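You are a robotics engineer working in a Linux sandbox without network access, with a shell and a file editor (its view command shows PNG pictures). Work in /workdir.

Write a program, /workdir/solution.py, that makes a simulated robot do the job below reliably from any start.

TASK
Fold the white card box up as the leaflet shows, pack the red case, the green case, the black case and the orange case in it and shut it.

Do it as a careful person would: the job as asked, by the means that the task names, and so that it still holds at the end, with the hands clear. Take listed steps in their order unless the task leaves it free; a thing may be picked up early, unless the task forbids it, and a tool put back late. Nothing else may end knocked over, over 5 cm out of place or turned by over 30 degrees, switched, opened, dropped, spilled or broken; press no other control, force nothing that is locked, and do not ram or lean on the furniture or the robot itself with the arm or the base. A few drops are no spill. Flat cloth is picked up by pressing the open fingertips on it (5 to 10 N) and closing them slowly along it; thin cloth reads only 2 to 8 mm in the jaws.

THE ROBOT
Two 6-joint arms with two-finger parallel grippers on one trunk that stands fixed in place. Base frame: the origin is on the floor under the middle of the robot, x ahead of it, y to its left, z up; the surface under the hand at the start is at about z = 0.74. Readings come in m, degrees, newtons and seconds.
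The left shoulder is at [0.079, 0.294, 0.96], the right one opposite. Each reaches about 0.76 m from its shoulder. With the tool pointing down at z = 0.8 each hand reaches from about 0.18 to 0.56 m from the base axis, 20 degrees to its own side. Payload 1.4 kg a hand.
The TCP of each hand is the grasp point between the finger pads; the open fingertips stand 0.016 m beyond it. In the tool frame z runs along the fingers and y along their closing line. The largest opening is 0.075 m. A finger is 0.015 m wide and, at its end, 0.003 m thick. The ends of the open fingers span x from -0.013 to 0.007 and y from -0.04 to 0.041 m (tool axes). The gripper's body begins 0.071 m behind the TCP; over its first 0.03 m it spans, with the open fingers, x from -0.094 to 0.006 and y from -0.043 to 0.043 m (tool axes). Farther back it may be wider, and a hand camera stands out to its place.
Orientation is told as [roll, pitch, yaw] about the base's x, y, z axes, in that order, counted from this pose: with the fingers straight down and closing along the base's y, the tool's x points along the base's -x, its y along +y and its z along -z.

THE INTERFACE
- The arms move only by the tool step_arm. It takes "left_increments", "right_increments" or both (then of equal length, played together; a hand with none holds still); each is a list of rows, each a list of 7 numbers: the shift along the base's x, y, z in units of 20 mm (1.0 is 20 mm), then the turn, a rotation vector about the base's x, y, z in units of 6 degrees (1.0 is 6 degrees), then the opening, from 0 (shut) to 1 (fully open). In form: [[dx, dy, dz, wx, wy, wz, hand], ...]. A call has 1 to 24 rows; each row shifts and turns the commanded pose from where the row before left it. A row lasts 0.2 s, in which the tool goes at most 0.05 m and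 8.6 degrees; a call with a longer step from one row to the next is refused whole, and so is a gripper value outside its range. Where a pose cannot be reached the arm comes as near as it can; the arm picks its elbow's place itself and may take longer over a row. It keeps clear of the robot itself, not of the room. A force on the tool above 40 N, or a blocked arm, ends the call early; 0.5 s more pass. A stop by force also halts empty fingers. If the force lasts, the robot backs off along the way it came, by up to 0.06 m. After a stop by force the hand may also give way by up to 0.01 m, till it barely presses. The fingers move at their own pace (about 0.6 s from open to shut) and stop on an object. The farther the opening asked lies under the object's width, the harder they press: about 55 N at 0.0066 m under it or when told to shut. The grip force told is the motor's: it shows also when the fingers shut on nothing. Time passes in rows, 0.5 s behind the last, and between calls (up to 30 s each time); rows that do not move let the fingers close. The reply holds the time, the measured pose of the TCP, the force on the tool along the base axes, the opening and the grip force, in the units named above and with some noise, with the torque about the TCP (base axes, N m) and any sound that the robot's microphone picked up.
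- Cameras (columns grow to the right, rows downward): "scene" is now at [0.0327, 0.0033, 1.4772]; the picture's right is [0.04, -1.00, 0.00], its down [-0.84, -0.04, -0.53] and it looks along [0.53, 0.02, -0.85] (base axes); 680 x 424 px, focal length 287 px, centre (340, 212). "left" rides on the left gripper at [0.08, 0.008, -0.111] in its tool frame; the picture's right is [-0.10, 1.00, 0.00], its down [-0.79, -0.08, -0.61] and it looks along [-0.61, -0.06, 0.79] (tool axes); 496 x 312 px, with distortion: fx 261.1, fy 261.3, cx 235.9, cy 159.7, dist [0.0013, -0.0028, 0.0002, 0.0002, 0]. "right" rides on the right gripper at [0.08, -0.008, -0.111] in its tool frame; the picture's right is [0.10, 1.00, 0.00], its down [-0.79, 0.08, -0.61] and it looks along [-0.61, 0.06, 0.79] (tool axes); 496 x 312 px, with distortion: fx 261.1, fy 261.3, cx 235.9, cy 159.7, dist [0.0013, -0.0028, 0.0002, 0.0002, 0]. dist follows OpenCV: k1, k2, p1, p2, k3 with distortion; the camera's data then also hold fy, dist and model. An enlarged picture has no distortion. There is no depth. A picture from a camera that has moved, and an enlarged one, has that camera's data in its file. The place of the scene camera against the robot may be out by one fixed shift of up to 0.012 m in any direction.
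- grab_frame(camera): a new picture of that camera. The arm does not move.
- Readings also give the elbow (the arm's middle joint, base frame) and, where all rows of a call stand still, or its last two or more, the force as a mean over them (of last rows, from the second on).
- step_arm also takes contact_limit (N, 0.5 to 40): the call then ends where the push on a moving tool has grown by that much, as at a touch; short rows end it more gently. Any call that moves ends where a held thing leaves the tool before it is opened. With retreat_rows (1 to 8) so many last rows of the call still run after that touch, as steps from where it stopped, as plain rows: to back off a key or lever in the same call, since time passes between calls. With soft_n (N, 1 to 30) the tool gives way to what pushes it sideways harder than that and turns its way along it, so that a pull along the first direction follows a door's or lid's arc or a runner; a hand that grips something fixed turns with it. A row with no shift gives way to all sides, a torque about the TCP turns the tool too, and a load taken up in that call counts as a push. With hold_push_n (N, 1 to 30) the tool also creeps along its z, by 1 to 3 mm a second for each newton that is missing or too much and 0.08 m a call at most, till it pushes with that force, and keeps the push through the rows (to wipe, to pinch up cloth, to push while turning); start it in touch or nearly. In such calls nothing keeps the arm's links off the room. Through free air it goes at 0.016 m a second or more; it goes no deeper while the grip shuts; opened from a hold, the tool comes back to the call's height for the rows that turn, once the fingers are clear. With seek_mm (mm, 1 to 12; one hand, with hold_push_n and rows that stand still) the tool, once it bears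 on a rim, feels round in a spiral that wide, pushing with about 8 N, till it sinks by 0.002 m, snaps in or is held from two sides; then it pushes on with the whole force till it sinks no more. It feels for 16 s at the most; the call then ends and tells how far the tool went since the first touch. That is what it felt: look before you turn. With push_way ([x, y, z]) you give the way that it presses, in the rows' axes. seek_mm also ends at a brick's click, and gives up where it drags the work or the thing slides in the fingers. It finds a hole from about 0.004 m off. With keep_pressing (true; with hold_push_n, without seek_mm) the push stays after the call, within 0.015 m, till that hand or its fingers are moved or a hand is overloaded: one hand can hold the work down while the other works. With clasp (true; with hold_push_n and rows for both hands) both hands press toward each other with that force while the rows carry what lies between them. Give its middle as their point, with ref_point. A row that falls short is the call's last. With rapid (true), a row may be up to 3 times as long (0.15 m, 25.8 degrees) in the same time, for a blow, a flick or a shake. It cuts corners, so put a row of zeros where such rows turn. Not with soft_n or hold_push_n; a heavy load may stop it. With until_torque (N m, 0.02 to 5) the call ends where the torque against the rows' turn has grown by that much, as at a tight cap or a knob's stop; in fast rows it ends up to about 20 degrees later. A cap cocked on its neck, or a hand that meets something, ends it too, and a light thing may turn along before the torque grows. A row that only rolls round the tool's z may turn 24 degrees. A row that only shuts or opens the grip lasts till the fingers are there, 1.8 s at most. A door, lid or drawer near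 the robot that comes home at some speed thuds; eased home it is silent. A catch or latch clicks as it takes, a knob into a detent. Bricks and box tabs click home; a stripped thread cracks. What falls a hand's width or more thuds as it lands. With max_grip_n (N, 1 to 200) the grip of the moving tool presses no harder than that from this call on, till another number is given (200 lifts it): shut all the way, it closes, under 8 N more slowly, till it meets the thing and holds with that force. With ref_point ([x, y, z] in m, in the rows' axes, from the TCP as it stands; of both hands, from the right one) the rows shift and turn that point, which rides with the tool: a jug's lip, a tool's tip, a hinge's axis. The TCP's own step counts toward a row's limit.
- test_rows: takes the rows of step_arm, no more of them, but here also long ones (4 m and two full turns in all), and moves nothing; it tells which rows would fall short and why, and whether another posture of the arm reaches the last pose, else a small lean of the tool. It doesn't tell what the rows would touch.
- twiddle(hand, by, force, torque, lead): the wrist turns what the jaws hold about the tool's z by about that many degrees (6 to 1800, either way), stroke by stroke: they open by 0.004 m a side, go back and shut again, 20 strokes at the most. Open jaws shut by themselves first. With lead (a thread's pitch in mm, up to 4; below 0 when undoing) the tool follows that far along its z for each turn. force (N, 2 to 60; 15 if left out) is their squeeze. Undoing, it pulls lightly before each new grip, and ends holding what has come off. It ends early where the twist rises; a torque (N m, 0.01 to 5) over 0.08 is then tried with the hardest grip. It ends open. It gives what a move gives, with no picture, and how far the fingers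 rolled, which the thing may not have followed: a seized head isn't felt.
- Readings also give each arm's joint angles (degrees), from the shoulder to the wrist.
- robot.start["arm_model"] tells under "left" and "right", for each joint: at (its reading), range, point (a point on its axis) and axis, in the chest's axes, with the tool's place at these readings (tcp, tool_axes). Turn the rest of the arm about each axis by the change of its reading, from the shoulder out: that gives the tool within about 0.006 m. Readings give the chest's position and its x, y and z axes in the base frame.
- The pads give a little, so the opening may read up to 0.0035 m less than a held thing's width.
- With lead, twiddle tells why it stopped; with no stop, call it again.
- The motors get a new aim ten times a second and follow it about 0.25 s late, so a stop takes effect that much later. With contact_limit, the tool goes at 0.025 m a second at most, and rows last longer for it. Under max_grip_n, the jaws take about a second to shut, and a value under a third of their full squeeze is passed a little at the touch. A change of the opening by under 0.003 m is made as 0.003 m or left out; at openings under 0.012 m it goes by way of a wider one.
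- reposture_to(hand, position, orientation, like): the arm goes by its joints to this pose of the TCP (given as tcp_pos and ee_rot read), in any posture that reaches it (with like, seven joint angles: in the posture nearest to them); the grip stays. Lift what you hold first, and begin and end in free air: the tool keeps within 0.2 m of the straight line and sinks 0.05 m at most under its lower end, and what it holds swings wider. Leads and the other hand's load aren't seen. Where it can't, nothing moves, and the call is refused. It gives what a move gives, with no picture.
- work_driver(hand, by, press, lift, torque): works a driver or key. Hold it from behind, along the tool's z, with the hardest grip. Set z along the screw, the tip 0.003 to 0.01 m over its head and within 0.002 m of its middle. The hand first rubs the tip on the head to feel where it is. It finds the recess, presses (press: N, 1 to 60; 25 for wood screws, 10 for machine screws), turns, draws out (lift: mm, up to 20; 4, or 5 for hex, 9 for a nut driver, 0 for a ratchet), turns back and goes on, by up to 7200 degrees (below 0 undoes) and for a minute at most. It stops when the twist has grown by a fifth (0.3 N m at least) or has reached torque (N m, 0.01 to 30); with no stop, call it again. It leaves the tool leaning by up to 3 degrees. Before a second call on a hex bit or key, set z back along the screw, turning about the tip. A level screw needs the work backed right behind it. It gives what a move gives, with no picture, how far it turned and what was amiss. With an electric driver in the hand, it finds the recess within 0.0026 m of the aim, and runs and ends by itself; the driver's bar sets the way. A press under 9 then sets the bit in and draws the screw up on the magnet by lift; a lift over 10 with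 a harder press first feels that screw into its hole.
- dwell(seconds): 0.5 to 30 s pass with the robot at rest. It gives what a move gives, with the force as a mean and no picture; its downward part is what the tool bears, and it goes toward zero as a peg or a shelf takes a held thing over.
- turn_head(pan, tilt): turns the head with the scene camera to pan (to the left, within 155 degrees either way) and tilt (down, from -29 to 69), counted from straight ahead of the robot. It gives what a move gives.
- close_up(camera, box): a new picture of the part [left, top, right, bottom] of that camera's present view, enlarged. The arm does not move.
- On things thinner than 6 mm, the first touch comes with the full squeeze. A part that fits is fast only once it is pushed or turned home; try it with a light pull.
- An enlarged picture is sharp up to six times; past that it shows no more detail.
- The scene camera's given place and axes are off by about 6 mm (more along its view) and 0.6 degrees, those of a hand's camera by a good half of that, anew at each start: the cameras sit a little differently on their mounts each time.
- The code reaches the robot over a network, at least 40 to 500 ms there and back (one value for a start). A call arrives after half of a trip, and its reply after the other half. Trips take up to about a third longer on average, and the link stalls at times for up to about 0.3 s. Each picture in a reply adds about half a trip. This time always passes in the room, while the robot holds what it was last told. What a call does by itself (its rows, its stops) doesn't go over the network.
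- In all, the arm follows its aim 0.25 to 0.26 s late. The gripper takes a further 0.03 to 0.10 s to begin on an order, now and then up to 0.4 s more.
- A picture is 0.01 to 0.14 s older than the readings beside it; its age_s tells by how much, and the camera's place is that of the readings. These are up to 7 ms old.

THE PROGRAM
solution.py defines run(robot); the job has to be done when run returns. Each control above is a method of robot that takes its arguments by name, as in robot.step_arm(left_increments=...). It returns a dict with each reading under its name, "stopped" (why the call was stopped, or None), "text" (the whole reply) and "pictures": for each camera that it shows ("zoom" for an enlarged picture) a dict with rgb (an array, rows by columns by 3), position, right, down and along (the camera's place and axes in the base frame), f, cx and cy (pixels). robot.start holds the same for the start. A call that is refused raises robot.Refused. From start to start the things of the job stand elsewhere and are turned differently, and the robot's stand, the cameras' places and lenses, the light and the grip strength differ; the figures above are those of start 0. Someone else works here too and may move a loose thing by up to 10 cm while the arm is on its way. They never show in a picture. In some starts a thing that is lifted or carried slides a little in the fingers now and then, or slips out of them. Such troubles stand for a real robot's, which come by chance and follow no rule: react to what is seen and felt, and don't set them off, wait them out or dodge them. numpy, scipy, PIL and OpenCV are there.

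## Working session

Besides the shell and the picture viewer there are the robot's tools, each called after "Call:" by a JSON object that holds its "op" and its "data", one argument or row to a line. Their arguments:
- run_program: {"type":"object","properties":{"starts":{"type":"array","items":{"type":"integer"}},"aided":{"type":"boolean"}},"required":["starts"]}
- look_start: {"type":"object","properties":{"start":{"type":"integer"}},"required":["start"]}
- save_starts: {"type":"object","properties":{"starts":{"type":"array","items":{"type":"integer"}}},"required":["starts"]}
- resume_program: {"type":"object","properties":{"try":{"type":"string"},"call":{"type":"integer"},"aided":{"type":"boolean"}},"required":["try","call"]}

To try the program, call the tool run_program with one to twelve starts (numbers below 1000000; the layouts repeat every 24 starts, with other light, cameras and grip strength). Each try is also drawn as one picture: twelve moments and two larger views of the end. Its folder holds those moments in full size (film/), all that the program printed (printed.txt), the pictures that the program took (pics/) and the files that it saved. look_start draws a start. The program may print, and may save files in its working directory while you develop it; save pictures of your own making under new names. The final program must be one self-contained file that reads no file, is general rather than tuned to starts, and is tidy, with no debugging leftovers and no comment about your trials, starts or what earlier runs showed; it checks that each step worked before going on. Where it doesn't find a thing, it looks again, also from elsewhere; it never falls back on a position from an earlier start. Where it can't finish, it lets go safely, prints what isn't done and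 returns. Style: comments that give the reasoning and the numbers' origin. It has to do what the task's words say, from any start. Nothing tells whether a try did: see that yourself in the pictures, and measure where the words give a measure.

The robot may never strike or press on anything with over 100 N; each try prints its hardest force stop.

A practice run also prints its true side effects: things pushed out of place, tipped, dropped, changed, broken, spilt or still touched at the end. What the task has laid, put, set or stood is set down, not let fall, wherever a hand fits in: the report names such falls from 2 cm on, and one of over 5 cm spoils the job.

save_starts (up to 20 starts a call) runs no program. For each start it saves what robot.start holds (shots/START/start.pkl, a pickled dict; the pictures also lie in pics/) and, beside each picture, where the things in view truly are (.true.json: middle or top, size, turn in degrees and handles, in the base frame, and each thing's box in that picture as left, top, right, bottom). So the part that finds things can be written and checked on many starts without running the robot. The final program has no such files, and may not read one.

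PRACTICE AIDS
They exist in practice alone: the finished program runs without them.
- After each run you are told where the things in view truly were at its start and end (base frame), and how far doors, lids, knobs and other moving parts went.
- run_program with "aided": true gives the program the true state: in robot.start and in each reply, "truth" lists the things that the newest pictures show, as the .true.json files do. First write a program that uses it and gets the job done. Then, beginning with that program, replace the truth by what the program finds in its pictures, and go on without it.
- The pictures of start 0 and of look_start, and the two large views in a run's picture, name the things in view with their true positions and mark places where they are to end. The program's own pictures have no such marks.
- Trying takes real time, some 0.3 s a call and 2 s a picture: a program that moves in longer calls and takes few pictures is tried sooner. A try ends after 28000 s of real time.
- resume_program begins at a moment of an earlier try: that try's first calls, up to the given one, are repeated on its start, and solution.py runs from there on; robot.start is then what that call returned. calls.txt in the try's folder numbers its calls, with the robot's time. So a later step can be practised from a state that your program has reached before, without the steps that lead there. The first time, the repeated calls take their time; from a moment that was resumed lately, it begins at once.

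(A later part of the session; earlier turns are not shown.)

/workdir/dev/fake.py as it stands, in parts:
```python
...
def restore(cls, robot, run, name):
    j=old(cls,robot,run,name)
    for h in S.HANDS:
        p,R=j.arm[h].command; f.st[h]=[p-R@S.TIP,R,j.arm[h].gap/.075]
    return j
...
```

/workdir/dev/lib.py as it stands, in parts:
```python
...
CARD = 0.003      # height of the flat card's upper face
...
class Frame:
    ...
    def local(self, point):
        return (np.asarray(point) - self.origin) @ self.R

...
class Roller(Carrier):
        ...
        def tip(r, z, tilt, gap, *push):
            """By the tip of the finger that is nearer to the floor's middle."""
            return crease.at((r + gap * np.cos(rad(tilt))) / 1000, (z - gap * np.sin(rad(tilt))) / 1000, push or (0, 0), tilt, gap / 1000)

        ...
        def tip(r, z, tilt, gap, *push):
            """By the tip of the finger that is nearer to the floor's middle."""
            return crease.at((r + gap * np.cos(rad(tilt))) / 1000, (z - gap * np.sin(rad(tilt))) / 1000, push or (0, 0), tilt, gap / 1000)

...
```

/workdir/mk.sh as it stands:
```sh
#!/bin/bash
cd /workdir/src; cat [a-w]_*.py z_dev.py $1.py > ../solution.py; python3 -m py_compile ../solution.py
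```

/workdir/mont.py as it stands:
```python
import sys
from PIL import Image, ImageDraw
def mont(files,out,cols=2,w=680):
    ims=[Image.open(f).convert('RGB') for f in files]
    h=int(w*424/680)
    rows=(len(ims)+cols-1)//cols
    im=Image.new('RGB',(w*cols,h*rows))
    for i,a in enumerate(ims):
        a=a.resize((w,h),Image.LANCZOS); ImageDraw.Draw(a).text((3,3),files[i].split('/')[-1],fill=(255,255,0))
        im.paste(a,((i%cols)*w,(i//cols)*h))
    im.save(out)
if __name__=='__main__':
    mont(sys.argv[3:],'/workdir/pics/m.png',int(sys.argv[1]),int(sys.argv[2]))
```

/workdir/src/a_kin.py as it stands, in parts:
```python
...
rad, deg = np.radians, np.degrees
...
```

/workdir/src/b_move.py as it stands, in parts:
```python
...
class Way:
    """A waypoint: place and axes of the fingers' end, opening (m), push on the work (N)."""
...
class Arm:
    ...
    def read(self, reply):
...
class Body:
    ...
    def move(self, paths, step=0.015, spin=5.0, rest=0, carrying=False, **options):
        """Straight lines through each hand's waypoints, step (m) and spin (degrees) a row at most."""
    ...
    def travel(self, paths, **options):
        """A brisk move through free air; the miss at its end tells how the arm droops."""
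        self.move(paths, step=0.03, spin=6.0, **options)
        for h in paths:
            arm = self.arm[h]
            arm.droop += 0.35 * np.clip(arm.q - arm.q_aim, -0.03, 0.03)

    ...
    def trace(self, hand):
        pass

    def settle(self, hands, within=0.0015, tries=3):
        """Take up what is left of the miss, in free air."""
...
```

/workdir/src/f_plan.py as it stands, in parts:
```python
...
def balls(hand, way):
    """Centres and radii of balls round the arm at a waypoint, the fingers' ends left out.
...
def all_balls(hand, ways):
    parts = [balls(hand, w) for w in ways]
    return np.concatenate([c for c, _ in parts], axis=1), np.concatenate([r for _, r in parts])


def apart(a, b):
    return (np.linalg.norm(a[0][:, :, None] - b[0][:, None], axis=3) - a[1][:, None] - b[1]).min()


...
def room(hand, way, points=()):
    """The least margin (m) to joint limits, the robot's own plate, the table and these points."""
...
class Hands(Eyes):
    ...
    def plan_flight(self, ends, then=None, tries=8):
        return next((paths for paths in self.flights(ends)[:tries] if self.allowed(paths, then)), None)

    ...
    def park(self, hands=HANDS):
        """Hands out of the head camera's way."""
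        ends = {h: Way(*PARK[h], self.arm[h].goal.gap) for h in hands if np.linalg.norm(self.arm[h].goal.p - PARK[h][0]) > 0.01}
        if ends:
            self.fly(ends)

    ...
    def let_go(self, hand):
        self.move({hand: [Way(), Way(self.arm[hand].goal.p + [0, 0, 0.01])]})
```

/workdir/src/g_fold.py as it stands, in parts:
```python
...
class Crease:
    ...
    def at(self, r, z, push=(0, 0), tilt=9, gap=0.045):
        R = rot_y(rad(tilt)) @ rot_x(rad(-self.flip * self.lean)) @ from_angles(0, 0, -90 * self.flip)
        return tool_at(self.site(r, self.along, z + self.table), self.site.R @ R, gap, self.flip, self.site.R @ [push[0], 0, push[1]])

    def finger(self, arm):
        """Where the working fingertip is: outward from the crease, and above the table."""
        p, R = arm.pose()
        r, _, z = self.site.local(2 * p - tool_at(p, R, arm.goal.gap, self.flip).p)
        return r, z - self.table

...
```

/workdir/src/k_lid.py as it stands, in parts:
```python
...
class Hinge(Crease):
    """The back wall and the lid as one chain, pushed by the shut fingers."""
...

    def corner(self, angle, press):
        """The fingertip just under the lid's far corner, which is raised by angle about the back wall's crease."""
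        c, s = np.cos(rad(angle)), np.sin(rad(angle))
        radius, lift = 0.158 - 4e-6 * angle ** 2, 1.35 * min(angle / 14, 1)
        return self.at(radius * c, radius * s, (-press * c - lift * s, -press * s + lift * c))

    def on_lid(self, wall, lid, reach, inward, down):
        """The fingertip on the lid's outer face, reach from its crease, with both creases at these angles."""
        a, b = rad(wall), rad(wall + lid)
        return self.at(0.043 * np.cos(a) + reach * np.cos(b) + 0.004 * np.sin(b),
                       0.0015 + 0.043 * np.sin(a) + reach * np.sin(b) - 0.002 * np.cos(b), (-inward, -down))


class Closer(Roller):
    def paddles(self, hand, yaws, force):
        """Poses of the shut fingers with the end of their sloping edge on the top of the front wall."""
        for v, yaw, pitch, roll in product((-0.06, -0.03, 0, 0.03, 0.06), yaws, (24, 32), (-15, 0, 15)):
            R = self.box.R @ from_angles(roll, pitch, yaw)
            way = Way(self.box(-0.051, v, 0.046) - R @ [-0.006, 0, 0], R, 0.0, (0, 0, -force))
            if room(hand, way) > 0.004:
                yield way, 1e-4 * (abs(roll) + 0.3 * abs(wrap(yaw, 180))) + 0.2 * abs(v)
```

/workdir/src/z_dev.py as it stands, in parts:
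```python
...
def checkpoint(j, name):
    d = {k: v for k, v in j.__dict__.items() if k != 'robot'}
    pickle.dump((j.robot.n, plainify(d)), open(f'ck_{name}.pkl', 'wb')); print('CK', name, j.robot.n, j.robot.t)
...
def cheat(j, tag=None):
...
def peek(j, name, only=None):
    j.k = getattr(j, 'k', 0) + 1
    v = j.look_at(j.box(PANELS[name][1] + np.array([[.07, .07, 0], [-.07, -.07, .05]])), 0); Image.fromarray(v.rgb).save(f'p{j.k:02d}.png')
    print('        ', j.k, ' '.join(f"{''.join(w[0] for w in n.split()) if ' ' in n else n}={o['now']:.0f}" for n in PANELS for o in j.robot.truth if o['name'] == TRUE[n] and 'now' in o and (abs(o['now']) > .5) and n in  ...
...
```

Call:
{"op": "resume_program", "data": {
  "try": "062_start11",
  "call": 487,
  "aided": true
}}

```text
start 11: the program ran to its end; ended at 1124 s after 71 calls; force stops 0; side effects: none; picture: runs/063_start11/film.png
truly, at the start (base frame, m): white card box middle [0.408, -0.022, 0.741], turned -95.0 degrees; red case middle [0.374, 0.252, 0.749], turned 41.0 degrees; white card box inside top [0.41, -0.022, 0.743], turned -95.0 degrees; green case middle [0.328, 0.166, 0.749], turned -9.0 degrees; black case middle [0.371, -0.205, 0.749], turned 134.0 degrees; orange case middle [0.516, -0.233, 0.749], turned -113.0 degrees; white card box left front ear middle [0.332, 0.093, 0.741], turned to -0.0 degrees (shut 90.0, open 0.0); white card box left side middle [0.417, 0.086, 0.741], turned to 0.0 degrees (shut 90.0, open 0.0); white card box wall top middle [0.3, -0.013, 0.741], turned to -0.0 degrees (shut 90.0, open 0.0); white card box right front ear middle [0.315, -0.123, 0.741], turned to -0.0 degrees (shut 90.0, open 0.0); white card box front wall middle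 [0.325, -0.015, 0.741], turned to -0.0 degrees (shut 90.0, open 0.0); white card box inner wall middle [0.276, -0.011, 0.741], turned to 0.0 degrees (shut 90.0, open 0.0); white card box right side middle [0.4, -0.13, 0.741], turned to 0.0 degrees (shut 90.0, open 0.0); white card box left back ear middle [0.499, 0.079, 0.741], turned to 0.0 degrees (shut 90.0, open 0.0); slim brass core middle [0.34, -0.33, 0.751], turned -90.0 degrees; white card box back wall middle [0.491, -0.028, 0.741], turned to -0.0 degrees (shut 90.0, open 0.0)
truly, at the end (base frame, m): white card box middle [0.361, 0.029, 0.741], turned -2.0 degrees; red case middle [0.394, 0.054, 0.752], turned -92.0 degrees; white card box inside top [0.361, 0.031, 0.743], turned -2.0 degrees; green case middle [0.334, 0.058, 0.752], turned -92.0 degrees; black case middle [0.329, 0.012, 0.752], turned 88.0 degrees; orange case middle [0.39, 0.009, 0.752], turned -2.0 degrees; stout brass core middle [0.34, -0.39, 0.751], turned -90.0 degrees; slim brass core middle [0.34, -0.33, 0.751], turned -90.0 degrees; pressure plate middle [0.325, -0.5, 0.744], turned -90.0 degrees; white card box lid flap middle [0.37, 0.244, 0.759], turned to 96.4 degrees (shut 90.0, open 0.0); yellow mould half middle [0.43, -0.36, 0.748], turned -90.0 degrees; white card box left lid wing middle [0.286, 0.196, 0.757], turned to 92.1 degrees (shut 90.0, open 0.0); mould clamp middle [0.46, -0.5, 0.776], turned -90.0 degrees; thumb nut middle [0.34, -0.615, 0.747], turned -90.0 degrees; white card box lid middle [0.368, 0.19, 0.742], turned to 0.0 degrees (shut 90.0, open 0.0); brass sprue bush middle [0.52, -0.36, 0.762], turned -90.0 degrees
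truly, parts that move: white card box left front ear turns from 90 (shut) to 0 (open) degrees: -0 at the start, -0 to -0 on the way, -0 at the end; white card box left side turns from 90 (shut) to 0 (open) degrees: 0 at the start, 0 to 88.5 on the way, 88.5 at the end; white card box wall top turns from 90 (shut) to 0 (open) degrees: -0 at the start, -0 to 81.5 on the way, 81.5 at the end; white card box right front ear turns from 90 (shut) to 0 (open) degrees: -0 at the start, -0 to -0 on the way, -0 at the end; white card box front wall turns from 90 (shut) to 0 (open) degrees: -0 at the start, -0 to 89.4 on the way, 89.4 at the end; white card box inner wall turns from 90 (shut) to 0 (open) degrees: 0 at the start, 0 to 97.5 on the way, 97.5 at the end; white card box right side turns from 90 (shut) to 0 (open) degrees: 0 at the start, 0 to 88.6 on the way, 88.6 at the end; white card box left back ear turns from 90 (shut) to 0 (open) degrees: 0 at the start, 0 to 91.1 on the way, 91.1 at the end
    l [173.  70.  23.] miss [-0. -2. -1.] push [-0.  -0.4  0. ] load [-0.4 -0.1 -1.5] 46.1
    l [173.  63.  25.] miss [-0.  2. -2.] push [-0.  -1.1 -0. ] load [-0.5  0.9 -2. ] 46.4
    l [173.  56.  23.] miss [-0.  3. -1.] push [-0.  -2.3 -1. ] load [0.2 3.1 2.6] 46.4
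    l [173.  47.  19.] miss [-0.  1. -1.] push [-0.  -2.9 -3. ] load [-0.   3.3  4. ] 46.4
    l [172.  42.  15.] miss [-1.  1.  1.] push [-0.  -1.5 -3.7] load [0.5 2.6 6.9] 46.4
         1 flap=96 lbe=91 lw=172 rbe=93 rw=96
> left wing 1018 (0.3651, 0.0328, 88.3 deg) 0 ls=90 lfe=90 rs=90 rfe=90 rbe=79 fw=90 wt=90 iw=90 lbe=80 flap=96 lw=92 rw=95
    l [326.  41.   6.] miss [-1. -1.  0.] push [0. 0. 0.] load [-0.2 -0.1  0.5] 37.4
    l [19. 29. 25.] miss [-1. -1.  1.] push [0. 0. 0.] load [-0.1  0.3  1.4] 37.4
    l [327. -37.   5.] miss [ 1.  0. -1.] push [0. 0. 0.] load [-0.1  0.  -0.4] 37.4
    l [ 20. -33.  26.] miss [-0. -3.  2.] push [0. 0. 0.] load [-0.   0.1  0.7] 37.4
    r [-300.   85.    4.] miss [-1.  2. -2.] push [0. 0. 0.] load [-0.2  0.2 -0.9] 37.4
    r [-21.  30.  24.] miss [ 1. -0. -0.] push [0. 0. 0.] load [ 0.1 -0.2 -0.4] 37.4
    r [-257. -161.    3.] miss [ 0.  1. -3.] push [0. 0. 0.] load [ 0.   0.1 -1.3] 37.4
    r [-21. -30.  23.] miss [ 1.  0. -1.] push [0. 0. 0.] load [0.1 0.1 0.1] 37.4
> packed 1124 (0.3651, 0.0328, 88.3 deg) 0 ls=90 lfe=90 rs=90 rfe=90 rbe=79 fw=90 wt=90 iw=90 lbe=80 flap=96 lw=92 rw=95
         2 flap=96 lw=92
CK ready 558 1123.6
```

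```bash
cd /workdir; cat > src/x1.py <<'E'
def run(robot):
    j = restore(Closer, robot, 63, 'ready'); j.k = 0; j.only = ('back wall', 'lid', 'flap', 'left wing', 'right wing', 'left back ear', 'right back ear')
    opts = []
    for flip, lean, along in product((1, -1), (0, 12, -12), (0, .03, -.03)):
        c = Hinge(j.box, 'left', flip, lean, along)
        ways = [c.at(.172, .01), c.corner(25, 3), c.on_lid(50, 45, .038, 3, 0), c.on_lid(90, 45, .04, 4, 0), c.on_lid(90, 76, .042, 2, 4)]
        m = min(min(room('left', w) for w in ways + [c.on_lid(90, 90, .045, 2, 20)]), .015)
        if m > 0:
            B = all_balls('left', ways)
            for hold, cost in j.paddles('right', (150, 165, 180, 195, 210), 24):
                opts.append((m + min(apart(balls('right', hold), B), .04) - cost - 2e-4 * abs(lean) - .2 * abs(along), c, hold, ways))
    opts.sort(key=lambda o: -o[0])
    for sc, c, hold, ways in opts[:10]:
        print(sc, c.flip, c.lean, c.along, j.box.local(hold.p), hold.R[:, 2] @ j.box.R)
        paths = j.plan_flight({'left': ways[0], 'right': Way(hold.p + [0, 0, .012], hold.R, 0)}, {'left': ways, 'right': [hold] * len(ways)}, 2)
        if paths: break
    j.travel(paths); j.settle(['right'])
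    j.move({'right': [Way(hold.p, hold.R), hold]}, step=.005); j.trace('right')
    j.move({'left': [c.at(.172, 0), c.at(.170, 0, (0, -2))]}, step=.005)
    c.table += c.finger(j.arm['left'])[1]
    j.move({'left': [c.at(.158, 0, (-1, -2)), c.at(.158, 0, (-4, -1))]}, step=.004); j.trace('left')
    j.move({'left': [c.corner(a, 4) for a in (4, 8, 12, 16)]}, step=.006); j.trace('left'); j.peek('back wall')
    c.table = 0
    j.move({'left': [c.corner(22, 3.3), c.at(.12, .062, (-2.3, 0)), c.at(.09, .06, (-1.8, 0)), c.at(.062, .058, (-2.2, 0))]}, step=.008); j.trace('left'); j.peek('back wall')
    for bw, lid, fi in ((35, 48, 3), (50, 45, 3.2), (70, 43, 3.2), (90, 43, 4)):
        j.move({'left': c.on_lid(bw, lid, .036, fi, .5)}, step=.006); j.trace('left'); j.peek('back wall')
    checkpoint(j, 'half')
    for lid, fi, fd in ((55, 4, 2.5), (65, 3.3, 3.7), (71, 3, 4.2), (77, 2.6, 4.6)):
        j.move({'left': c.on_lid(90, lid, .04, fi, fd)}, step=.004); j.trace('left'); j.peek('back wall')
    j.move({'right': [Way(), Way(j.arm['right'].goal.p + j.box.R @ [-.008, 0, .008]), Way(j.arm['right'].goal.p + j.box.R @ [-.05, 0, .03])]}, step=.006); j.peek('back wall')
    for lid, fi, fd in ((84, 2, 5.5), (90, 2, 7), (90, 2, 12), (90, 2, 18)):
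        j.move({'left': c.on_lid(90, lid, .042, fi, fd)}, step=.004); j.trace('left'); j.peek('back wall')
    j.let_go('left'); j.move({'left': Way(j.arm['left'].goal.p + [0, 0, .05])}); j.peek('back wall')
    j.park(); cheat(j, 'end')
E
./mk.sh x1; python3 dev/fake.py
```

```text
0.05455 1 0 0 [-0.05  0.    0.05] [ 0.39  0.11 -0.91]
CK half 573 29.6
```

Call:
{"op": "resume_program", "data": {
  "try": "063_start11",
  "call": 558,
  "aided": true
}}

```text
start 11: the program ran to its end; ended at 1187 s after 44 calls; force stops 0; side effects: none; picture: runs/064_start11/film.png
truly, at the start (base frame, m): white card box middle [0.408, -0.022, 0.741], turned -95.0 degrees; red case middle [0.374, 0.252, 0.749], turned 41.0 degrees; white card box inside top [0.41, -0.022, 0.743], turned -95.0 degrees; green case middle [0.328, 0.166, 0.749], turned -9.0 degrees; black case middle [0.371, -0.205, 0.749], turned 134.0 degrees; orange case middle [0.516, -0.233, 0.749], turned -113.0 degrees; white card box left front ear middle [0.332, 0.093, 0.741], turned to -0.0 degrees (shut 90.0, open 0.0); white card box left side middle [0.417, 0.086, 0.741], turned to 0.0 degrees (shut 90.0, open 0.0); white card box wall top middle [0.3, -0.013, 0.741], turned to -0.0 degrees (shut 90.0, open 0.0); white card box right front ear middle [0.315, -0.123, 0.741], turned to -0.0 degrees (shut 90.0, open 0.0); white card box front wall middle [0.325, -0.015, 0.741], turned to -0.0 degrees (shut 90.0, open 0.0); white card box inner wall middle [0.276, -0.011, 0.741], turned to 0.0 degrees (shut 90.0, open 0.0); white card box right side middle [0.4, -0.13, 0.741], turned to 0.0 degrees (shut 90.0, open 0.0); white card box left back ear middle [0.499, 0.079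, 0.741], turned to 0.0 degrees (shut 90.0, open 0.0); slim brass core middle [0.34, -0.33, 0.751], turned -90.0 degrees; white card box back wall middle [0.491, -0.028, 0.741], turned to -0.0 degrees (shut 90.0, open 0.0)
truly, at the end (base frame, m): white card box middle [0.36, 0.027, 0.741], turned -2.0 degrees; red case middle [0.393, 0.052, 0.752], turned -91.0 degrees; white card box inside top [0.361, 0.029, 0.743], turned -2.0 degrees; green case middle [0.334, 0.055, 0.752], turned -92.0 degrees; black case middle [0.329, 0.01, 0.752], turned 88.0 degrees; orange case middle [0.39, 0.007, 0.752], turned -2.0 degrees; stout brass core middle [0.34, -0.39, 0.751], turned -90.0 degrees; slim brass core middle [0.34, -0.33, 0.751], turned -90.0 degrees; pressure plate middle [0.325, -0.5, 0.744], turned -90.0 degrees; white card box lid flap middle [0.37, 0.243, 0.759], turned to 96.4 degrees (shut 90.0, open 0.0); yellow mould half middle [0.43, -0.36, 0.748], turned -90.0 degrees; white card box left lid wing middle [0.286, 0.194, 0.757], turned to 92.1 degrees (shut 90.0, open 0.0); mould clamp middle [0.46, -0.5, 0.776], turned -90.0 degrees; thumb nut middle [0.34, -0.615, 0.747], turned -90.0 degrees; white card box lid middle [0.367, 0.188, 0.742], turned to 0.0 degrees (shut 90.0, open 0.0); brass sprue bush middle [0.52, -0.36, 0.762], turned -90.0 degrees
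truly, parts that move: white card box left front ear turns from 90 (shut) to 0 (open) degrees: -0 at the start, -0 to 89.6 on the way, 89.5 at the end; white card box left side turns from 90 (shut) to 0 (open) degrees: 0 at the start, 0 to 89.3 on the way, 89.3 at the end; white card box wall top turns from 90 (shut) to 0 (open) degrees: -0 at the start, -0 to 91.9 on the way, 91.9 at the end; white card box right front ear turns from 90 (shut) to 0 (open) degrees: -0 at the start, -0 to -0 on the way, -0 at the end; white card box front wall turns from 90 (shut) to 0 (open) degrees: -0 at the start, -0 to 89.5 on the way, 89.3 at the end; white card box inner wall turns from 90 (shut) to 0 (open) degrees: 0 at the start, 0 to 97.5 on the way, 87.2 at the end; white card box right side turns from 90 (shut) to 0 (open) degrees: 0 at the start, 0 to 89.3 on the way, 89.3 at the end; white card box left back ear turns from 90 (shut) to 0 (open) degrees: 0 at the start, 0 to 91.1 on the way, 91 at the end
0.05455 1 0 0 [-0.05  0.    0.05] [ 0.39  0.11 -0.91]
    r [-47.   7.  45.] miss [-1.  5. -3.] push [  0.   0. -24.] load [ 1.3  0.1 23.9] 0.0
    l [220.  -3.  -2.] miss [ 1. -3.  1.] push [-4.  0. -1.] load [ 4.2 -0.   1.1] 0.0
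    l [195.   0.  49.] miss [-17.   0.   9.] push [-4.2  0.   0.2] load [0.8 0.1 0.8] 0.0
         1 flap=96 lw=92 rw=96
    l [115.  -0.  62.] miss [-8. -0.  4.] push [-2.2  0.   0. ] load [ 0.7 -0.   1. ] 0.0
         2 rbe=93 rw=96
    l [95.  0. 65.] miss [-10.   0.   4.] push [-3.   0.  -0.5] load [0.9 0.3 0.8] 0.0
         3 lbe=91 rbe=93
    l [81. -2. 75.] miss [-9. -2.  5.] push [-3.2  0.  -0.5] load [ 1.6 -0.   1.6] 0.0
         4 lbe=91 rbe=93
    l [56. -4. 82.] miss [-10.  -4.   6.] push [-3.2  0.  -0.5] load [ 1.7 -0.1  2.1] 0.0
         5 lbe=91 rbe=93
    l [27. -3. 79.] miss [-13.  -3.   7.] push [-4.   0.  -0.5] load [2.1 0.1 1.8] 0.0
         6 lbe=91 rbe=93
CK half 577 1154.8
    l [21. -4. 72.] miss [-10.  -4.   3.] push [-4.   0.  -2.5] load [ 1.7 -0.2  2.3] 0.0
         7 lbe=91 rbe=93
    l [23. -3. 60.] miss [-4. -3. -3.] push [-3.3  0.  -3.7] load [ 2.1 -0.2  3. ] 0.0
         8 lbe=91 rbe=93
    l [23. -1. 52.] miss [-2. -1. -7.] push [-3.   0.  -4.2] load [ 1.2 -0.2  1.4] 0.0
         9 lbe=91 rbe=93
    l [25.  0. 47.] miss [ 1.  0. -9.] push [-2.6  0.  -4.6] load [ 1.5 -0.1  2.2] 0.0
         10 lbe=91 rbe=93
         11 lbe=91 rbe=93
    l [27.  2. 37.] miss [  7.   2. -14.] push [-2.   0.  -5.5] load [ 1.4 -0.1  1.7] 0.0
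         12 lbe=91 rbe=93
    l [30.  4. 27.] miss [ 10.   4. -19.] push [-2.  0. -7.] load [ 1.2 -0.1  1.4] 0.0
         13 lbe=91 rbe=93
    l [36.  6. 19.] miss [ 16.   6. -27.] push [ -2.   0. -12.] load [ 0.8 -0.3  3.9] 0.0
         14 lbe=91 rbe=93
    l [36.  7. 18.] miss [ 16.   7. -28.] push [ -2.   0. -18.] load [ 0.2 -0.4 10.1] 0.0
         15 lbe=91 rbe=93
         16 lbe=91 rbe=93
> end 1187 (0.3641, 0.0308, 88.3 deg) 0 ls=90 lfe=90 rs=90 rfe=90 rbe=79 fw=90 wt=90 iw=90 lbe=80 flap=96 lw=92 rw=95
```

```bash
cd /workdir; python3 - <<'E'
s=open('src/k_lid.py').read()
a=s.index('    def corner'); b=s.index('    def on_lid')
s=s[:a]+'''    def raising(self, angle, press):
        """The push on the lid's far end; pressed toward the crease, the box doesn't tip."""
        c, s = np.cos(rad(angle)), np.sin(rad(angle))
        lift = 1.35 * min(angle / 14, 1)
        return -press * c - lift * s, -press * s + lift * c

    def on_flap(self, angle, gap, press=0.0):
        """The fingers astride the flap, 25 mm deep, with both creases bent by angle."""
        slope = rad(2 * angle + 97)
        r, z = sum(length * np.array([np.cos(a), np.sin(a)]) for length, a in ((0.043, rad(angle)), (0.112, rad(2 * angle)), (0.008, slope)))
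        way = self.at(r, z + CARD / 2, self.raising(1.7 * angle, press) if press else (0, 0), 90 - deg(slope))
        way.gap = gap
        return way

    def corner(self, angle, press):
        """The fingertip 10 mm under the lid's far corner, which is raised by angle about the back wall's crease."""
        radius = 0.158 - 4e-6 * angle ** 2
        return self.at(radius * np.cos(rad(angle)) - 0.005, max(radius * np.sin(rad(angle)) - 0.01, 0.003), self.raising(angle, press))

'''+s[b:]
open('src/k_lid.py','w').write(s)
s=open('src/x1.py').read()
s=s.replace("ways = [c.at(.172, .01), c.corner","ways = [c.on_flap(0, .035), c.on_flap(24, 0), c.at(.172, .01), c.corner")
a=s.index("    j.move({'left': [c.at(.172, 0),"); b=s.index("    j.move({'left': [c.corner(22")
s=s[:a]+'''    j.move({'left': Way(gap=0)}, rest=4, max_grip_n=15); j.trace('left')
    j.move({'left': [c.on_flap(a, 0, 4) for a in (3, 8, 14, 19, 24)]}, step=.008, spin=3, rest=1); j.trace('left'); j.peek('back wall')
    j.move({'left': [c.on_flap(15, 0, 2), c.on_flap(6, 0)]}, step=.008, spin=3)
    w = c.on_flap(6, .035)
    j.move({'left': [w, w, w, Way(w.p - .04 * w.R[:, 2])]}); j.peek('back wall')
    j.move({'left': [c.at(.175, .09)]})
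    j.move({'left': [c.at(.175, .03), c.at(.172, .004), c.at(.155, .004, (-1.5, 0))]}, step=.008); j.trace('left'); j.peek('back wall')
    j.move({'left': [c.corner(8, 2), c.corner(12, 3.3), c.corner(17, 3.5)]}, step=.006); j.trace('left'); j.peek('back wall')
'''+s[b:]
s=s.replace("c.corner(22, 3.3)","c.corner(23, 3.3)")
open('src/x1.py','w').write(s)
E
./mk.sh x1; python3 dev/fake.py
```

```text
0.0382 1 12 0 [-0.05  0.06  0.05] [ 0.47 -0.03 -0.88]
CK half 577 44.000000000000014
```

Call:
{"op": "resume_program", "data": {
  "try": "063_start11",
  "call": 558,
  "aided": true
}}

```text
start 11: the program ran to its end; ended at 1202 s after 52 calls; force stops 0; side effects: none; picture: runs/065_start11/film.png
truly, at the start (base frame, m): white card box middle [0.408, -0.022, 0.741], turned -95.0 degrees; red case middle [0.374, 0.252, 0.749], turned 41.0 degrees; white card box inside top [0.41, -0.022, 0.743], turned -95.0 degrees; green case middle [0.328, 0.166, 0.749], turned -9.0 degrees; black case middle [0.371, -0.205, 0.749], turned 134.0 degrees; orange case middle [0.516, -0.233, 0.749], turned -113.0 degrees; white card box left front ear middle [0.332, 0.093, 0.741], turned to -0.0 degrees (shut 90.0, open 0.0); white card box left side middle [0.417, 0.086, 0.741], turned to 0.0 degrees (shut 90.0, open 0.0); white card box wall top middle [0.3, -0.013, 0.741], turned to -0.0 degrees (shut 90.0, open 0.0); white card box right front ear middle [0.315, -0.123, 0.741], turned to -0.0 degrees (shut 90.0, open 0.0); white card box front wall middle [0.325, -0.015, 0.741], turned to -0.0 degrees (shut 90.0, open 0.0); white card box inner wall middle [0.276, -0.011, 0.741], turned to 0.0 degrees (shut 90.0, open 0.0); white card box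 right side middle [0.4, -0.13, 0.741], turned to 0.0 degrees (shut 90.0, open 0.0); white card box left back ear middle [0.499, 0.079, 0.741], turned to 0.0 degrees (shut 90.0, open 0.0); slim brass core middle [0.34, -0.33, 0.751], turned -90.0 degrees; white card box back wall middle [0.491, -0.028, 0.741], turned to -0.0 degrees (shut 90.0, open 0.0)
truly, at the end (base frame, m): white card box middle [0.362, 0.018, 0.741], turned -3.0 degrees; red case middle [0.395, 0.044, 0.752], turned -92.0 degrees; white card box inside top [0.362, 0.02, 0.743], turned -3.0 degrees; green case middle [0.335, 0.048, 0.752], turned -92.0 degrees; black case middle [0.33, 0.002, 0.752], turned 88.0 degrees; orange case middle [0.391, -0.001, 0.752], turned -2.0 degrees; stout brass core middle [0.34, -0.39, 0.751], turned -90.0 degrees; slim brass core middle [0.34, -0.33, 0.751], turned -90.0 degrees; pressure plate middle [0.325, -0.5, 0.744], turned -90.0 degrees; yellow mould half middle [0.43, -0.36, 0.748], turned -90.0 degrees; mould clamp middle [0.46, -0.5, 0.776], turned -90.0 degrees; thumb nut middle [0.34, -0.615, 0.747], turned -90.0 degrees; brass sprue bush middle [0.52, -0.36, 0.762], turned -90.0 degrees; white card box left lid wing middle [0.283, 0.092, 0.834], turned to 92.0 degrees (shut 90.0, open 0.0); bush block middle [0.52, -0.36, 0.75], turned -90.0 degrees; white card box lid middle [0.365, 0.104, 0.832], turned to 40.7 degrees (shut 90.0, open 0.0)
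truly, parts that move: white card box left front ear turns from 90 (shut) to 0 (open) degrees: -0 at the start, -0 to 90.3 on the way, 89.5 at the end; white card box left side turns from 90 (shut) to 0 (open) degrees: 0 at the start, 0 to 89.5 on the way, 89.5 at the end; white card box wall top turns from 90 (shut) to 0 (open) degrees: -0 at the start, -0 to 93.3 on the way, 93.3 at the end; white card box right front ear turns from 90 (shut) to 0 (open) degrees: -0 at the start, -0 to -0 on the way, -0 at the end; white card box front wall turns from 90 (shut) to 0 (open) degrees: -0 at the start, -0 to 90.1 on the way, 89.3 at the end; white card box inner wall turns from 90 (shut) to 0 (open) degrees: 0 at the start, 0 to 97.5 on the way, 85.8 at the end; white card box right side turns from 90 (shut) to 0 (open) degrees: 0 at the start, 0 to 89.5 on the way, 89.5 at the end; white card box left back ear turns from 90 (shut) to 0 (open) degrees: 0 at the start, 0 to 96.9 on the way, 96.9 at the end
   l [216.  -4.   8.] miss [ 1.  2. -3.] push [0. 0. 0.] load [ 0.3 -0.1 -1.4] 2.5
    l [168.  -7. 109.] miss [-0. -1.  2.] push [-3.9  0.  -1.6] load [3.7 0.2 2. ] 2.5
         1 lid=15 flap=99 lbe=91 lw=92 rw=96
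         2 flap=96 lbe=91 lw=92 rw=96
    l [213.  -5.   5.] miss [-4.  1.  0.] push [-1.5  0.   0. ] load [ 0.1  0.2 -1.2] 0.0
         3 flap=96 lbe=91 lw=92 rw=96
    l [202.  -4.  38.] miss [-6.  1.  1.] push [-3.7  0.   0.3] load [ 2.4  0.2 -0.6] 0.0
         4 lid=4 flap=96 lbe=91 lw=92 rw=96
    l [119.  -8.  64.] miss [-5. -2.  5.] push [-2.2  0.   0. ] load [ 1.5 -0.   0.6] 0.0
         5 bw=52 lid=12 flap=96 lw=92 rw=96
    l [98. -7. 66.] miss [-8. -1.  4.] push [-3.   0.  -0.5] load [ 0.8 -0.2  0.1] 0.0
         6 bw=60 lid=11 flap=96 lw=92 rw=96
    l [88. -7. 71.] miss [-3. -1. -1.] push [-3.2  0.  -0.5] load [ 1.9 -0.3 -0.6] 0.0
         7 bw=67 lid=8 flap=96 lw=92 rw=96
    l [62. -7. 77.] miss [-4. -1.  0.] push [-3.2  0.  -0.5] load [ 1.6 -0.3 -0.8] 0.0
         8 bw=86 lid=7 flap=96 lw=92 rw=96
    l [42. -6. 74.] miss [2. 0. 1.] push [-4.   0.  -0.5] load [5.8 0.8 2.5] 0.0
         9 bw=91 lid=30 flap=96 lw=92 rw=96
CK half 585 1172.7
    l [34. -6. 68.] miss [ 2.  0. -3.] push [-4.   0.  -2.5] load [4.9 0.3 2.9] 0.0
         10 bw=91 lid=45 flap=96 lw=92 rbe=94
    l [30. -6. 62.] miss [ 2.  0. -2.] push [-3.3  0.  -3.7] load [4.2 0.3 4.1] 0.0
         11 bw=91 lid=56 flap=96 lw=92 rbe=94
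    l [29. -5. 62.] miss [4. 1. 1.] push [-3.   0.  -4.2] load [5.2 0.7 6. ] 0.0
         12 bw=91 lid=57 flap=97 lw=92 rbe=94
    l [29. -5. 60.] miss [5. 1. 4.] push [-2.6  0.  -4.6] load [6.2 1.2 8.5] 0.0
         13 bw=91 lid=58 flap=98 lw=92 rbe=94
         14 bw=91 lid=66 flap=94 lbe=97 lw=92 rbe=97 rw=96
    l [23. -6. 54.] miss [2. 0. 2.] push [-2.   0.  -5.5] load [4.1 0.7 8.3] 0.0
         15 bw=91 lid=71 flap=94 lbe=97 lw=92 rbe=97 rw=96
    l [23. -5. 54.] miss [3. 1. 6.] push [-2.  0. -7.] load [ 5.3  1.2 11.4] 0.0
         16 bw=91 lid=71 flap=94 lbe=97 lw=92 rbe=97 rw=96
    l [22. -5. 53.] miss [2. 1. 6.] push [ -2.   0. -12.] load [ 5.   1.1 16.3] 0.0
         17 bw=91 lid=71 flap=94 lbe=97 lw=92 rbe=97 rw=96
    l [21. -5. 53.] miss [1. 1. 6.] push [ -2.   0. -18.] load [ 4.6  1.  22.4] 0.0
         18 bw=91 lid=71 flap=94 lbe=97 lw=92 rbe=97 rw=96
         19 bw=74 lid=50 flap=94 lw=92 rbe=93 rw=96
> end 1202 (0.3661, 0.0218, 87.3 deg) 0 ls=90 lfe=90 rs=90 rfe=90 rbe=79 fw=90 wt=90 iw=90 lbe=80 flap=96 lw=92 lid=41 rw=95
```

```bash
cd /workdir; python3 mont.py 3 640 runs/065_start11/p0[259].png runs/065_start11/p1[0-4].png runs/065_start11/p18.png
```

```text
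(no output)
```

View /workdir/pics/m.png

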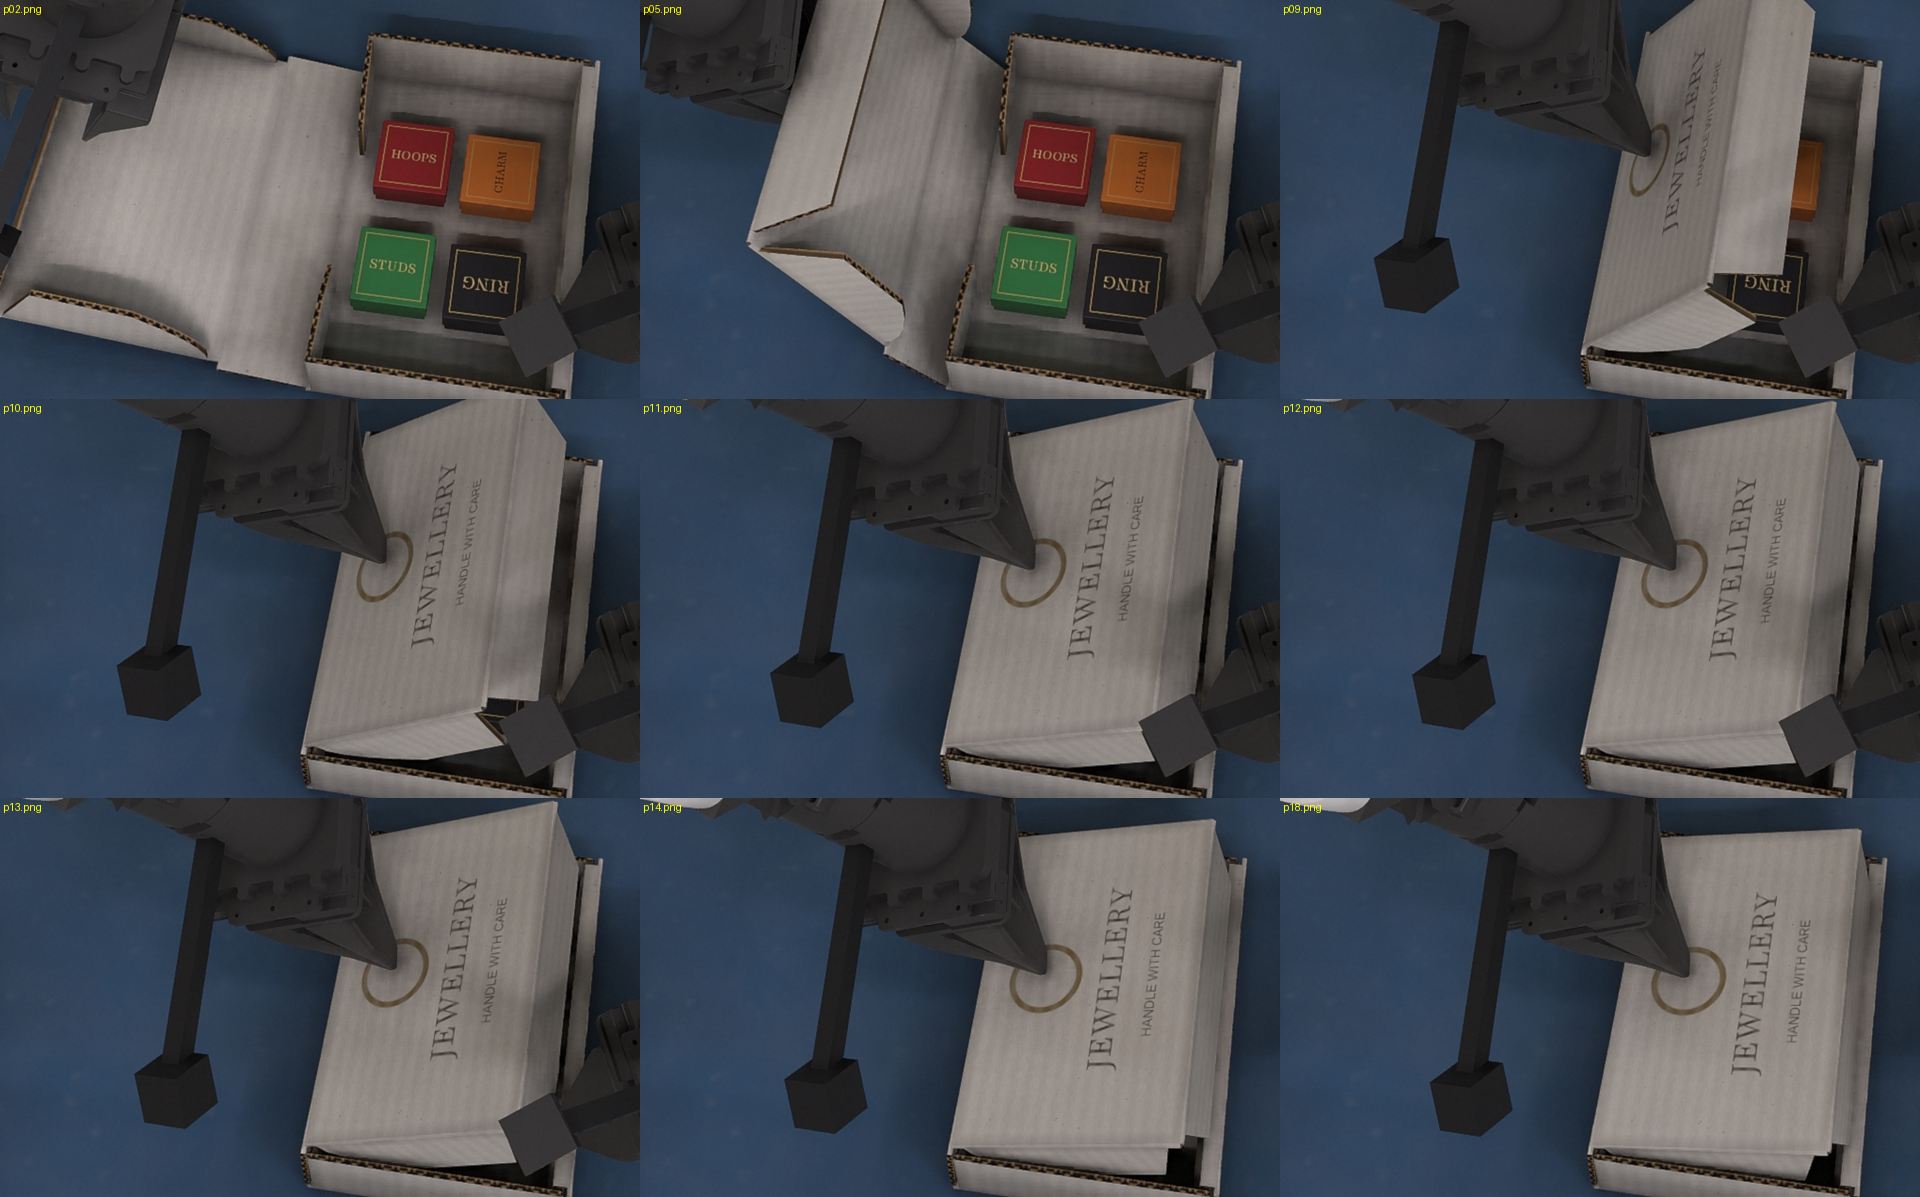

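```bash
cd /workdir; cat > src/x2.py <<'E'
def run(robot):
    j = restore(Closer, robot, 65, 'half'); j.k = 0; j.only = ('back wall', 'lid', 'flap', 'left wing', 'right wing', 'left back ear', 'right back ear')
    c = Hinge(j.box, 'left', 1, 12, 0)
    R = j.arm['right'].goal.R
    def tuck(u, z, push=0): return Way(j.box(u / 1000, .04, z / 1000) - R @ [.006, 0, 0], R, 0, j.box.R @ [push, 0, 0])
    j.move({'left': [c.on_lid(90, 48, .038, 2.5, 2.8), c.on_lid(89, 52, .038, 1.5, 3.5)]}, step=.004); j.trace('left'); j.peek('back wall')
    j.let_go('right'); j.move({'right': tuck(-68, 62)}); j.trace('left'); j.peek('back wall')
    j.move({'left': c.on_lid(89, 66, .04, 1.5, 4.5)}, step=.004); j.trace('left'); j.peek('back wall')
    j.move({'right': tuck(-45, 64, 1)}, step=.004); j.trace('right'); j.peek('back wall')
    j.move({'left': c.on_lid(89, 79, .04, 2, 5), 'right': tuck(-48, 56, 1)}, step=.003); j.trace('left'); j.trace('right'); j.peek('back wall')
    j.move({'right': tuck(-80, 65)}, step=.006); j.peek('back wall')
    for lid, fi, fd in ((85, 2, 5.5), (90, 2, 7), (90, 2, 12), (90, 2, 18)):
        j.move({'left': c.on_lid(90, lid, .042, fi, fd)}, step=.004); j.trace('left'); j.peek('back wall')
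    checkpoint(j, 'down')
    j.let_go('left'); j.move({'left': Way(j.arm['left'].goal.p + [0, 0, .05])}); j.peek('back wall')
    j.park(); cheat(j, 'end'); j.peek('back wall')
E
./mk.sh x2; python3 dev/fake.py
```

```text
CK down 596 15.899999999999999
```

Call:
{"op": "resume_program", "data": {
  "try": "065_start11",
  "call": 585,
  "aided": true
}}

```text
start 11: the program ran to its end; ended at 1205 s after 29 calls; force stops 0; side effects: none; picture: runs/066_start11/film.png
truly, at the start (base frame, m): white card box middle [0.408, -0.022, 0.741], turned -95.0 degrees; red case middle [0.374, 0.252, 0.749], turned 41.0 degrees; white card box inside top [0.41, -0.022, 0.743], turned -95.0 degrees; green case middle [0.328, 0.166, 0.749], turned -9.0 degrees; black case middle [0.371, -0.205, 0.749], turned 134.0 degrees; orange case middle [0.516, -0.233, 0.749], turned -113.0 degrees; white card box left front ear middle [0.332, 0.093, 0.741], turned to -0.0 degrees (shut 90.0, open 0.0); white card box left side middle [0.417, 0.086, 0.741], turned to 0.0 degrees (shut 90.0, open 0.0); white card box wall top middle [0.3, -0.013, 0.741], turned to -0.0 degrees (shut 90.0, open 0.0); white card box right front ear middle [0.315, -0.123, 0.741], turned to -0.0 degrees (shut 90.0, open 0.0); white card box front wall middle [0.325, -0.015, 0.741], turned to -0.0 degrees (shut 90.0, open 0.0); white card box inner wall middle [0.276, -0.011, 0.741], turned to 0.0 degrees (shut 90.0, open 0.0); white card box right side middle [0.4, -0.13, 0.741], turned to 0.0 degrees (shut 90.0, open 0.0); white card box left back ear middle [0.499, 0.079, 0.741], turned to 0.0 degrees (shut 90.0, open 0.0); slim brass core middle [0.34, -0.33, 0.751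], turned -90.0 degrees; white card box back wall middle [0.491, -0.028, 0.741], turned to -0.0 degrees (shut 90.0, open 0.0)
truly, at the end (base frame, m): white card box middle [0.36, 0.0, 0.741], turned -3.0 degrees; red case middle [0.394, 0.026, 0.752], turned -92.0 degrees; white card box inside top [0.36, 0.002, 0.743], turned -3.0 degrees; green case middle [0.334, 0.03, 0.752], turned -92.0 degrees; black case middle [0.329, -0.016, 0.752], turned 88.0 degrees; orange case middle [0.39, -0.02, 0.752], turned -2.0 degrees; stout brass core middle [0.34, -0.39, 0.751], turned -90.0 degrees; slim brass core middle [0.34, -0.33, 0.751], turned -90.0 degrees; pressure plate middle [0.325, -0.5, 0.744], turned -90.0 degrees; yellow mould half middle [0.43, -0.36, 0.748], turned -90.0 degrees; mould clamp middle [0.46, -0.5, 0.776], turned -90.0 degrees; thumb nut middle [0.34, -0.615, 0.747], turned -90.0 degrees; brass sprue bush middle [0.52, -0.36, 0.762], turned -90.0 degrees; bush block middle [0.52, -0.36, 0.75], turned -90.0 degrees; white card box left lid wing middle [0.282, 0.075, 0.834], turned to 92.0 degrees (shut 90.0, open 0.0); white card box lid middle [0.364, 0.087, 0.832], turned to 40.9 degrees (shut 90.0, open 0.0)
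truly, parts that move: white card box left front ear turns from 90 (shut) to 0 (open) degrees: -0 at the start, -0 to 90.3 on the way, 89.5 at the end; white card box left side turns from 90 (shut) to 0 (open) degrees: 0 at the start, 0 to 89.5 on the way, 89.4 at the end; white card box wall top turns from 90 (shut) to 0 (open) degrees: -0 at the start, -0 to 92.7 on the way, 92.7 at the end; white card box right front ear turns from 90 (shut) to 0 (open) degrees: -0 at the start, -0 to -0 on the way, -0 at the end; white card box front wall turns from 90 (shut) to 0 (open) degrees: -0 at the start, -0 to 90.1 on the way, 89.3 at the end; white card box inner wall turns from 90 (shut) to 0 (open) degrees: 0 at the start, 0 to 97.5 on the way, 86.3 at the end; white card box right side turns from 90 (shut) to 0 (open) degrees: 0 at the start, 0 to 0 on the way, 0 at the end; white card box left back ear turns from 90 (shut) to 0 (open) degrees: 0 at the start, 0 to 96.1 on the way, 96.1 at the end
    l [40. -6. 71.] miss [ 4.  0. -1.] push [-1.5  0.  -3.5] load [3.7 0.6 5.6] 0.0
         1 bw=91 lid=35 flap=96 lw=92 rw=96
    l [40. -6. 71.] miss [ 4.  0. -1.] push [-1.5  0.  -3.5] load [3.7 0.6 5.6] 0.0
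         2 bw=91 lid=35 flap=96 lbe=93 rbe=94 rw=96
    l [31. -6. 61.] miss [ 2. -0. -3.] push [-1.5  0.  -4.5] load [1.9 0.  4. ] 0.0
         3 bw=91 lid=57 flap=96 lbe=93 rbe=94 rw=96
    r [-49.  37.  61.] miss [ 1. -0. -0.] push [1. 0. 0.] load [-1.2  0.1  0.2] 0.0
         4 bw=91 lid=56 flap=103 lw=92 rbe=94 rw=96
    l [28. -5. 57.] miss [3. 0. 1.] push [-2.  0. -5.] load [4.5 0.9 7.7] 0.0
    r [-55.  38.  51.] miss [-2.  1. -2.] push [1. 0. 0.] load [-2.   0.4  0.4] 0.0
         5 bw=91 lid=64 flap=105 lbe=93 lw=92 rbe=94
         6 bw=91 lid=70 flap=96 lbe=93 rbe=94 rw=96
    l [26. -5. 53.] miss [5. 1. 2.] push [-2.   0.  -5.5] load [5.5 1.  9.4] 0.0
         7 bw=91 lid=72 flap=97 lbe=93 rbe=94 rw=96
    l [26. -5. 53.] miss [6. 1. 5.] push [-2.  0. -7.] load [ 6.5  1.5 12.3] 0.0
         8 bw=91 lid=72 flap=97 lbe=94 rbe=94 rw=96
    l [25. -5. 53.] miss [5. 1. 5.] push [ -2.   0. -12.] load [ 6.3  1.4 17.4] 0.0
         9 bw=91 lid=72 flap=96 lbe=95 rbe=95 rw=96
    l [24. -4. 52.] miss [4. 1. 5.] push [ -2.   0. -18.] load [ 5.9  1.3 23.7] 0.0
         10 bw=91 lid=72 flap=96 lbe=95 rbe=95 rw=96
CK down 606 1191.9
         11 bw=67 lid=47 flap=96 lw=92 rbe=93 rw=96
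> end 1204 (0.3641, 0.0038, 87.3 deg) 0 ls=90 lfe=90 rs=90 rfe=90 rbe=79 fw=90 wt=90 iw=90 lbe=80 flap=96 lw=92 lid=41 rw=95
         12 lid=41 lw=92
```

```bash
cd /workdir; python3 - <<'E'
s=open('src/k_lid.py').read()
a=s.index('    def on_lid'); b=s.index('class Closer')
s=s[:a]+'''    def on_lid(self, slope, more=0.0):
        """The fingertip on the lid, 78 mm from its crease, with the back wall upright and the lid slope degrees open."""
        c, s = np.cos(rad(slope)), np.sin(rad(slope))
        return self.at(-0.078 * c + 0.003 * s, 0.0445 + 0.078 * s + 0.002 * c, (-max(2.4 * s, 1), -2.4 * c - more))


'''+s[b:]
s=s.replace("product((-0.06, -0.03, 0, 0.03, 0.06), yaws, (24, 32)","product((-0.05, -0.025, 0, 0.025, 0.05), yaws, (28, 36)")
open('src/k_lid.py','w').write(s)
s=open('src/x1.py').read()
s=s.replace("c.on_lid(50, 45, .038, 3, 0), c.on_lid(90, 45, .04, 4, 0), c.on_lid(90, 76, .042, 2, 4)]","c.on_lid(90), c.on_lid(36), c.on_lid(12)]").replace("c.on_lid(90, 90, .045, 2, 20)","c.on_lid(0, 15)")
a=s.index("    for bw, lid, fi in")
s=s[:a]+'''    j.move({'left': [c.at(.045, .085, (-2, 0)), c.at(.02, .11, (-1.6, 0)), c.on_lid(90)]}, step=.008); j.trace('left'); j.peek('back wall')
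    j.move({'left': [c.on_lid(s) for s in (75, 60, 48, 37)]}, step=.006); j.trace('left'); j.peek('back wall')
    checkpoint(j, 'half')
    R = j.arm['right'].goal.R; v = j.box.local(hold.p)[1]
    def tuck(u, z, push=0): return Way(j.box(u / 1000, v, z / 1000) - R @ [.006, 0, 0], R, 0, j.box.R @ [push, 0, 0])
    j.let_go('right'); j.move({'right': tuck(-70, 64)}); j.trace('left'); j.peek('back wall')
    j.move({'left': c.on_lid(23)}, step=.004); j.trace('left'); j.peek('back wall')
    j.move({'right': tuck(-42, 64, 1.5)}, step=.004); j.trace('right'); j.peek('back wall')
    j.move({'left': c.on_lid(11, 1), 'right': tuck(-46, 57, 1.2)}, step=.003); j.trace('left'); j.trace('right'); j.peek('back wall')
    j.move({'right': tuck(-85, 65)}, step=.006); j.peek('back wall')
    for s, f in ((4, 1), (0, 3), (0, 8), (0, 15)):
        j.move({'left': c.on_lid(s, f)}, step=.004); j.trace('left'); j.peek('back wall')
    checkpoint(j, 'down')
    j.let_go('left'); j.move({'left': Way(j.arm['left'].goal.p + [0, 0, .05])}); j.peek('back wall')
    j.park(); cheat(j, 'end'); j.peek('back wall')
'''
s=s.replace("j.trace('left'); j.peek('back wall')\n    j.move({'left': [c.on_flap(15","\n    j.move({'left': [c.on_flap(15").replace("w.R[:, 2])]}); j.peek('back wall')","w.R[:, 2])]})").replace("(-1.5, 0))]}, step=.008); j.trace('left'); j.peek('back wall')","(-1.5, 0))]}, step=.008)")
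open('src/x1.py','w').write(s)
E
./mk.sh x1; python3 dev/fake.py
```

```text
0.0402 1 12 0 [-0.05  0.05  0.05] [ 0.52  0.   -0.85]
CK half 575 44.40000000000001
CK down 585 60.600000000000016
```

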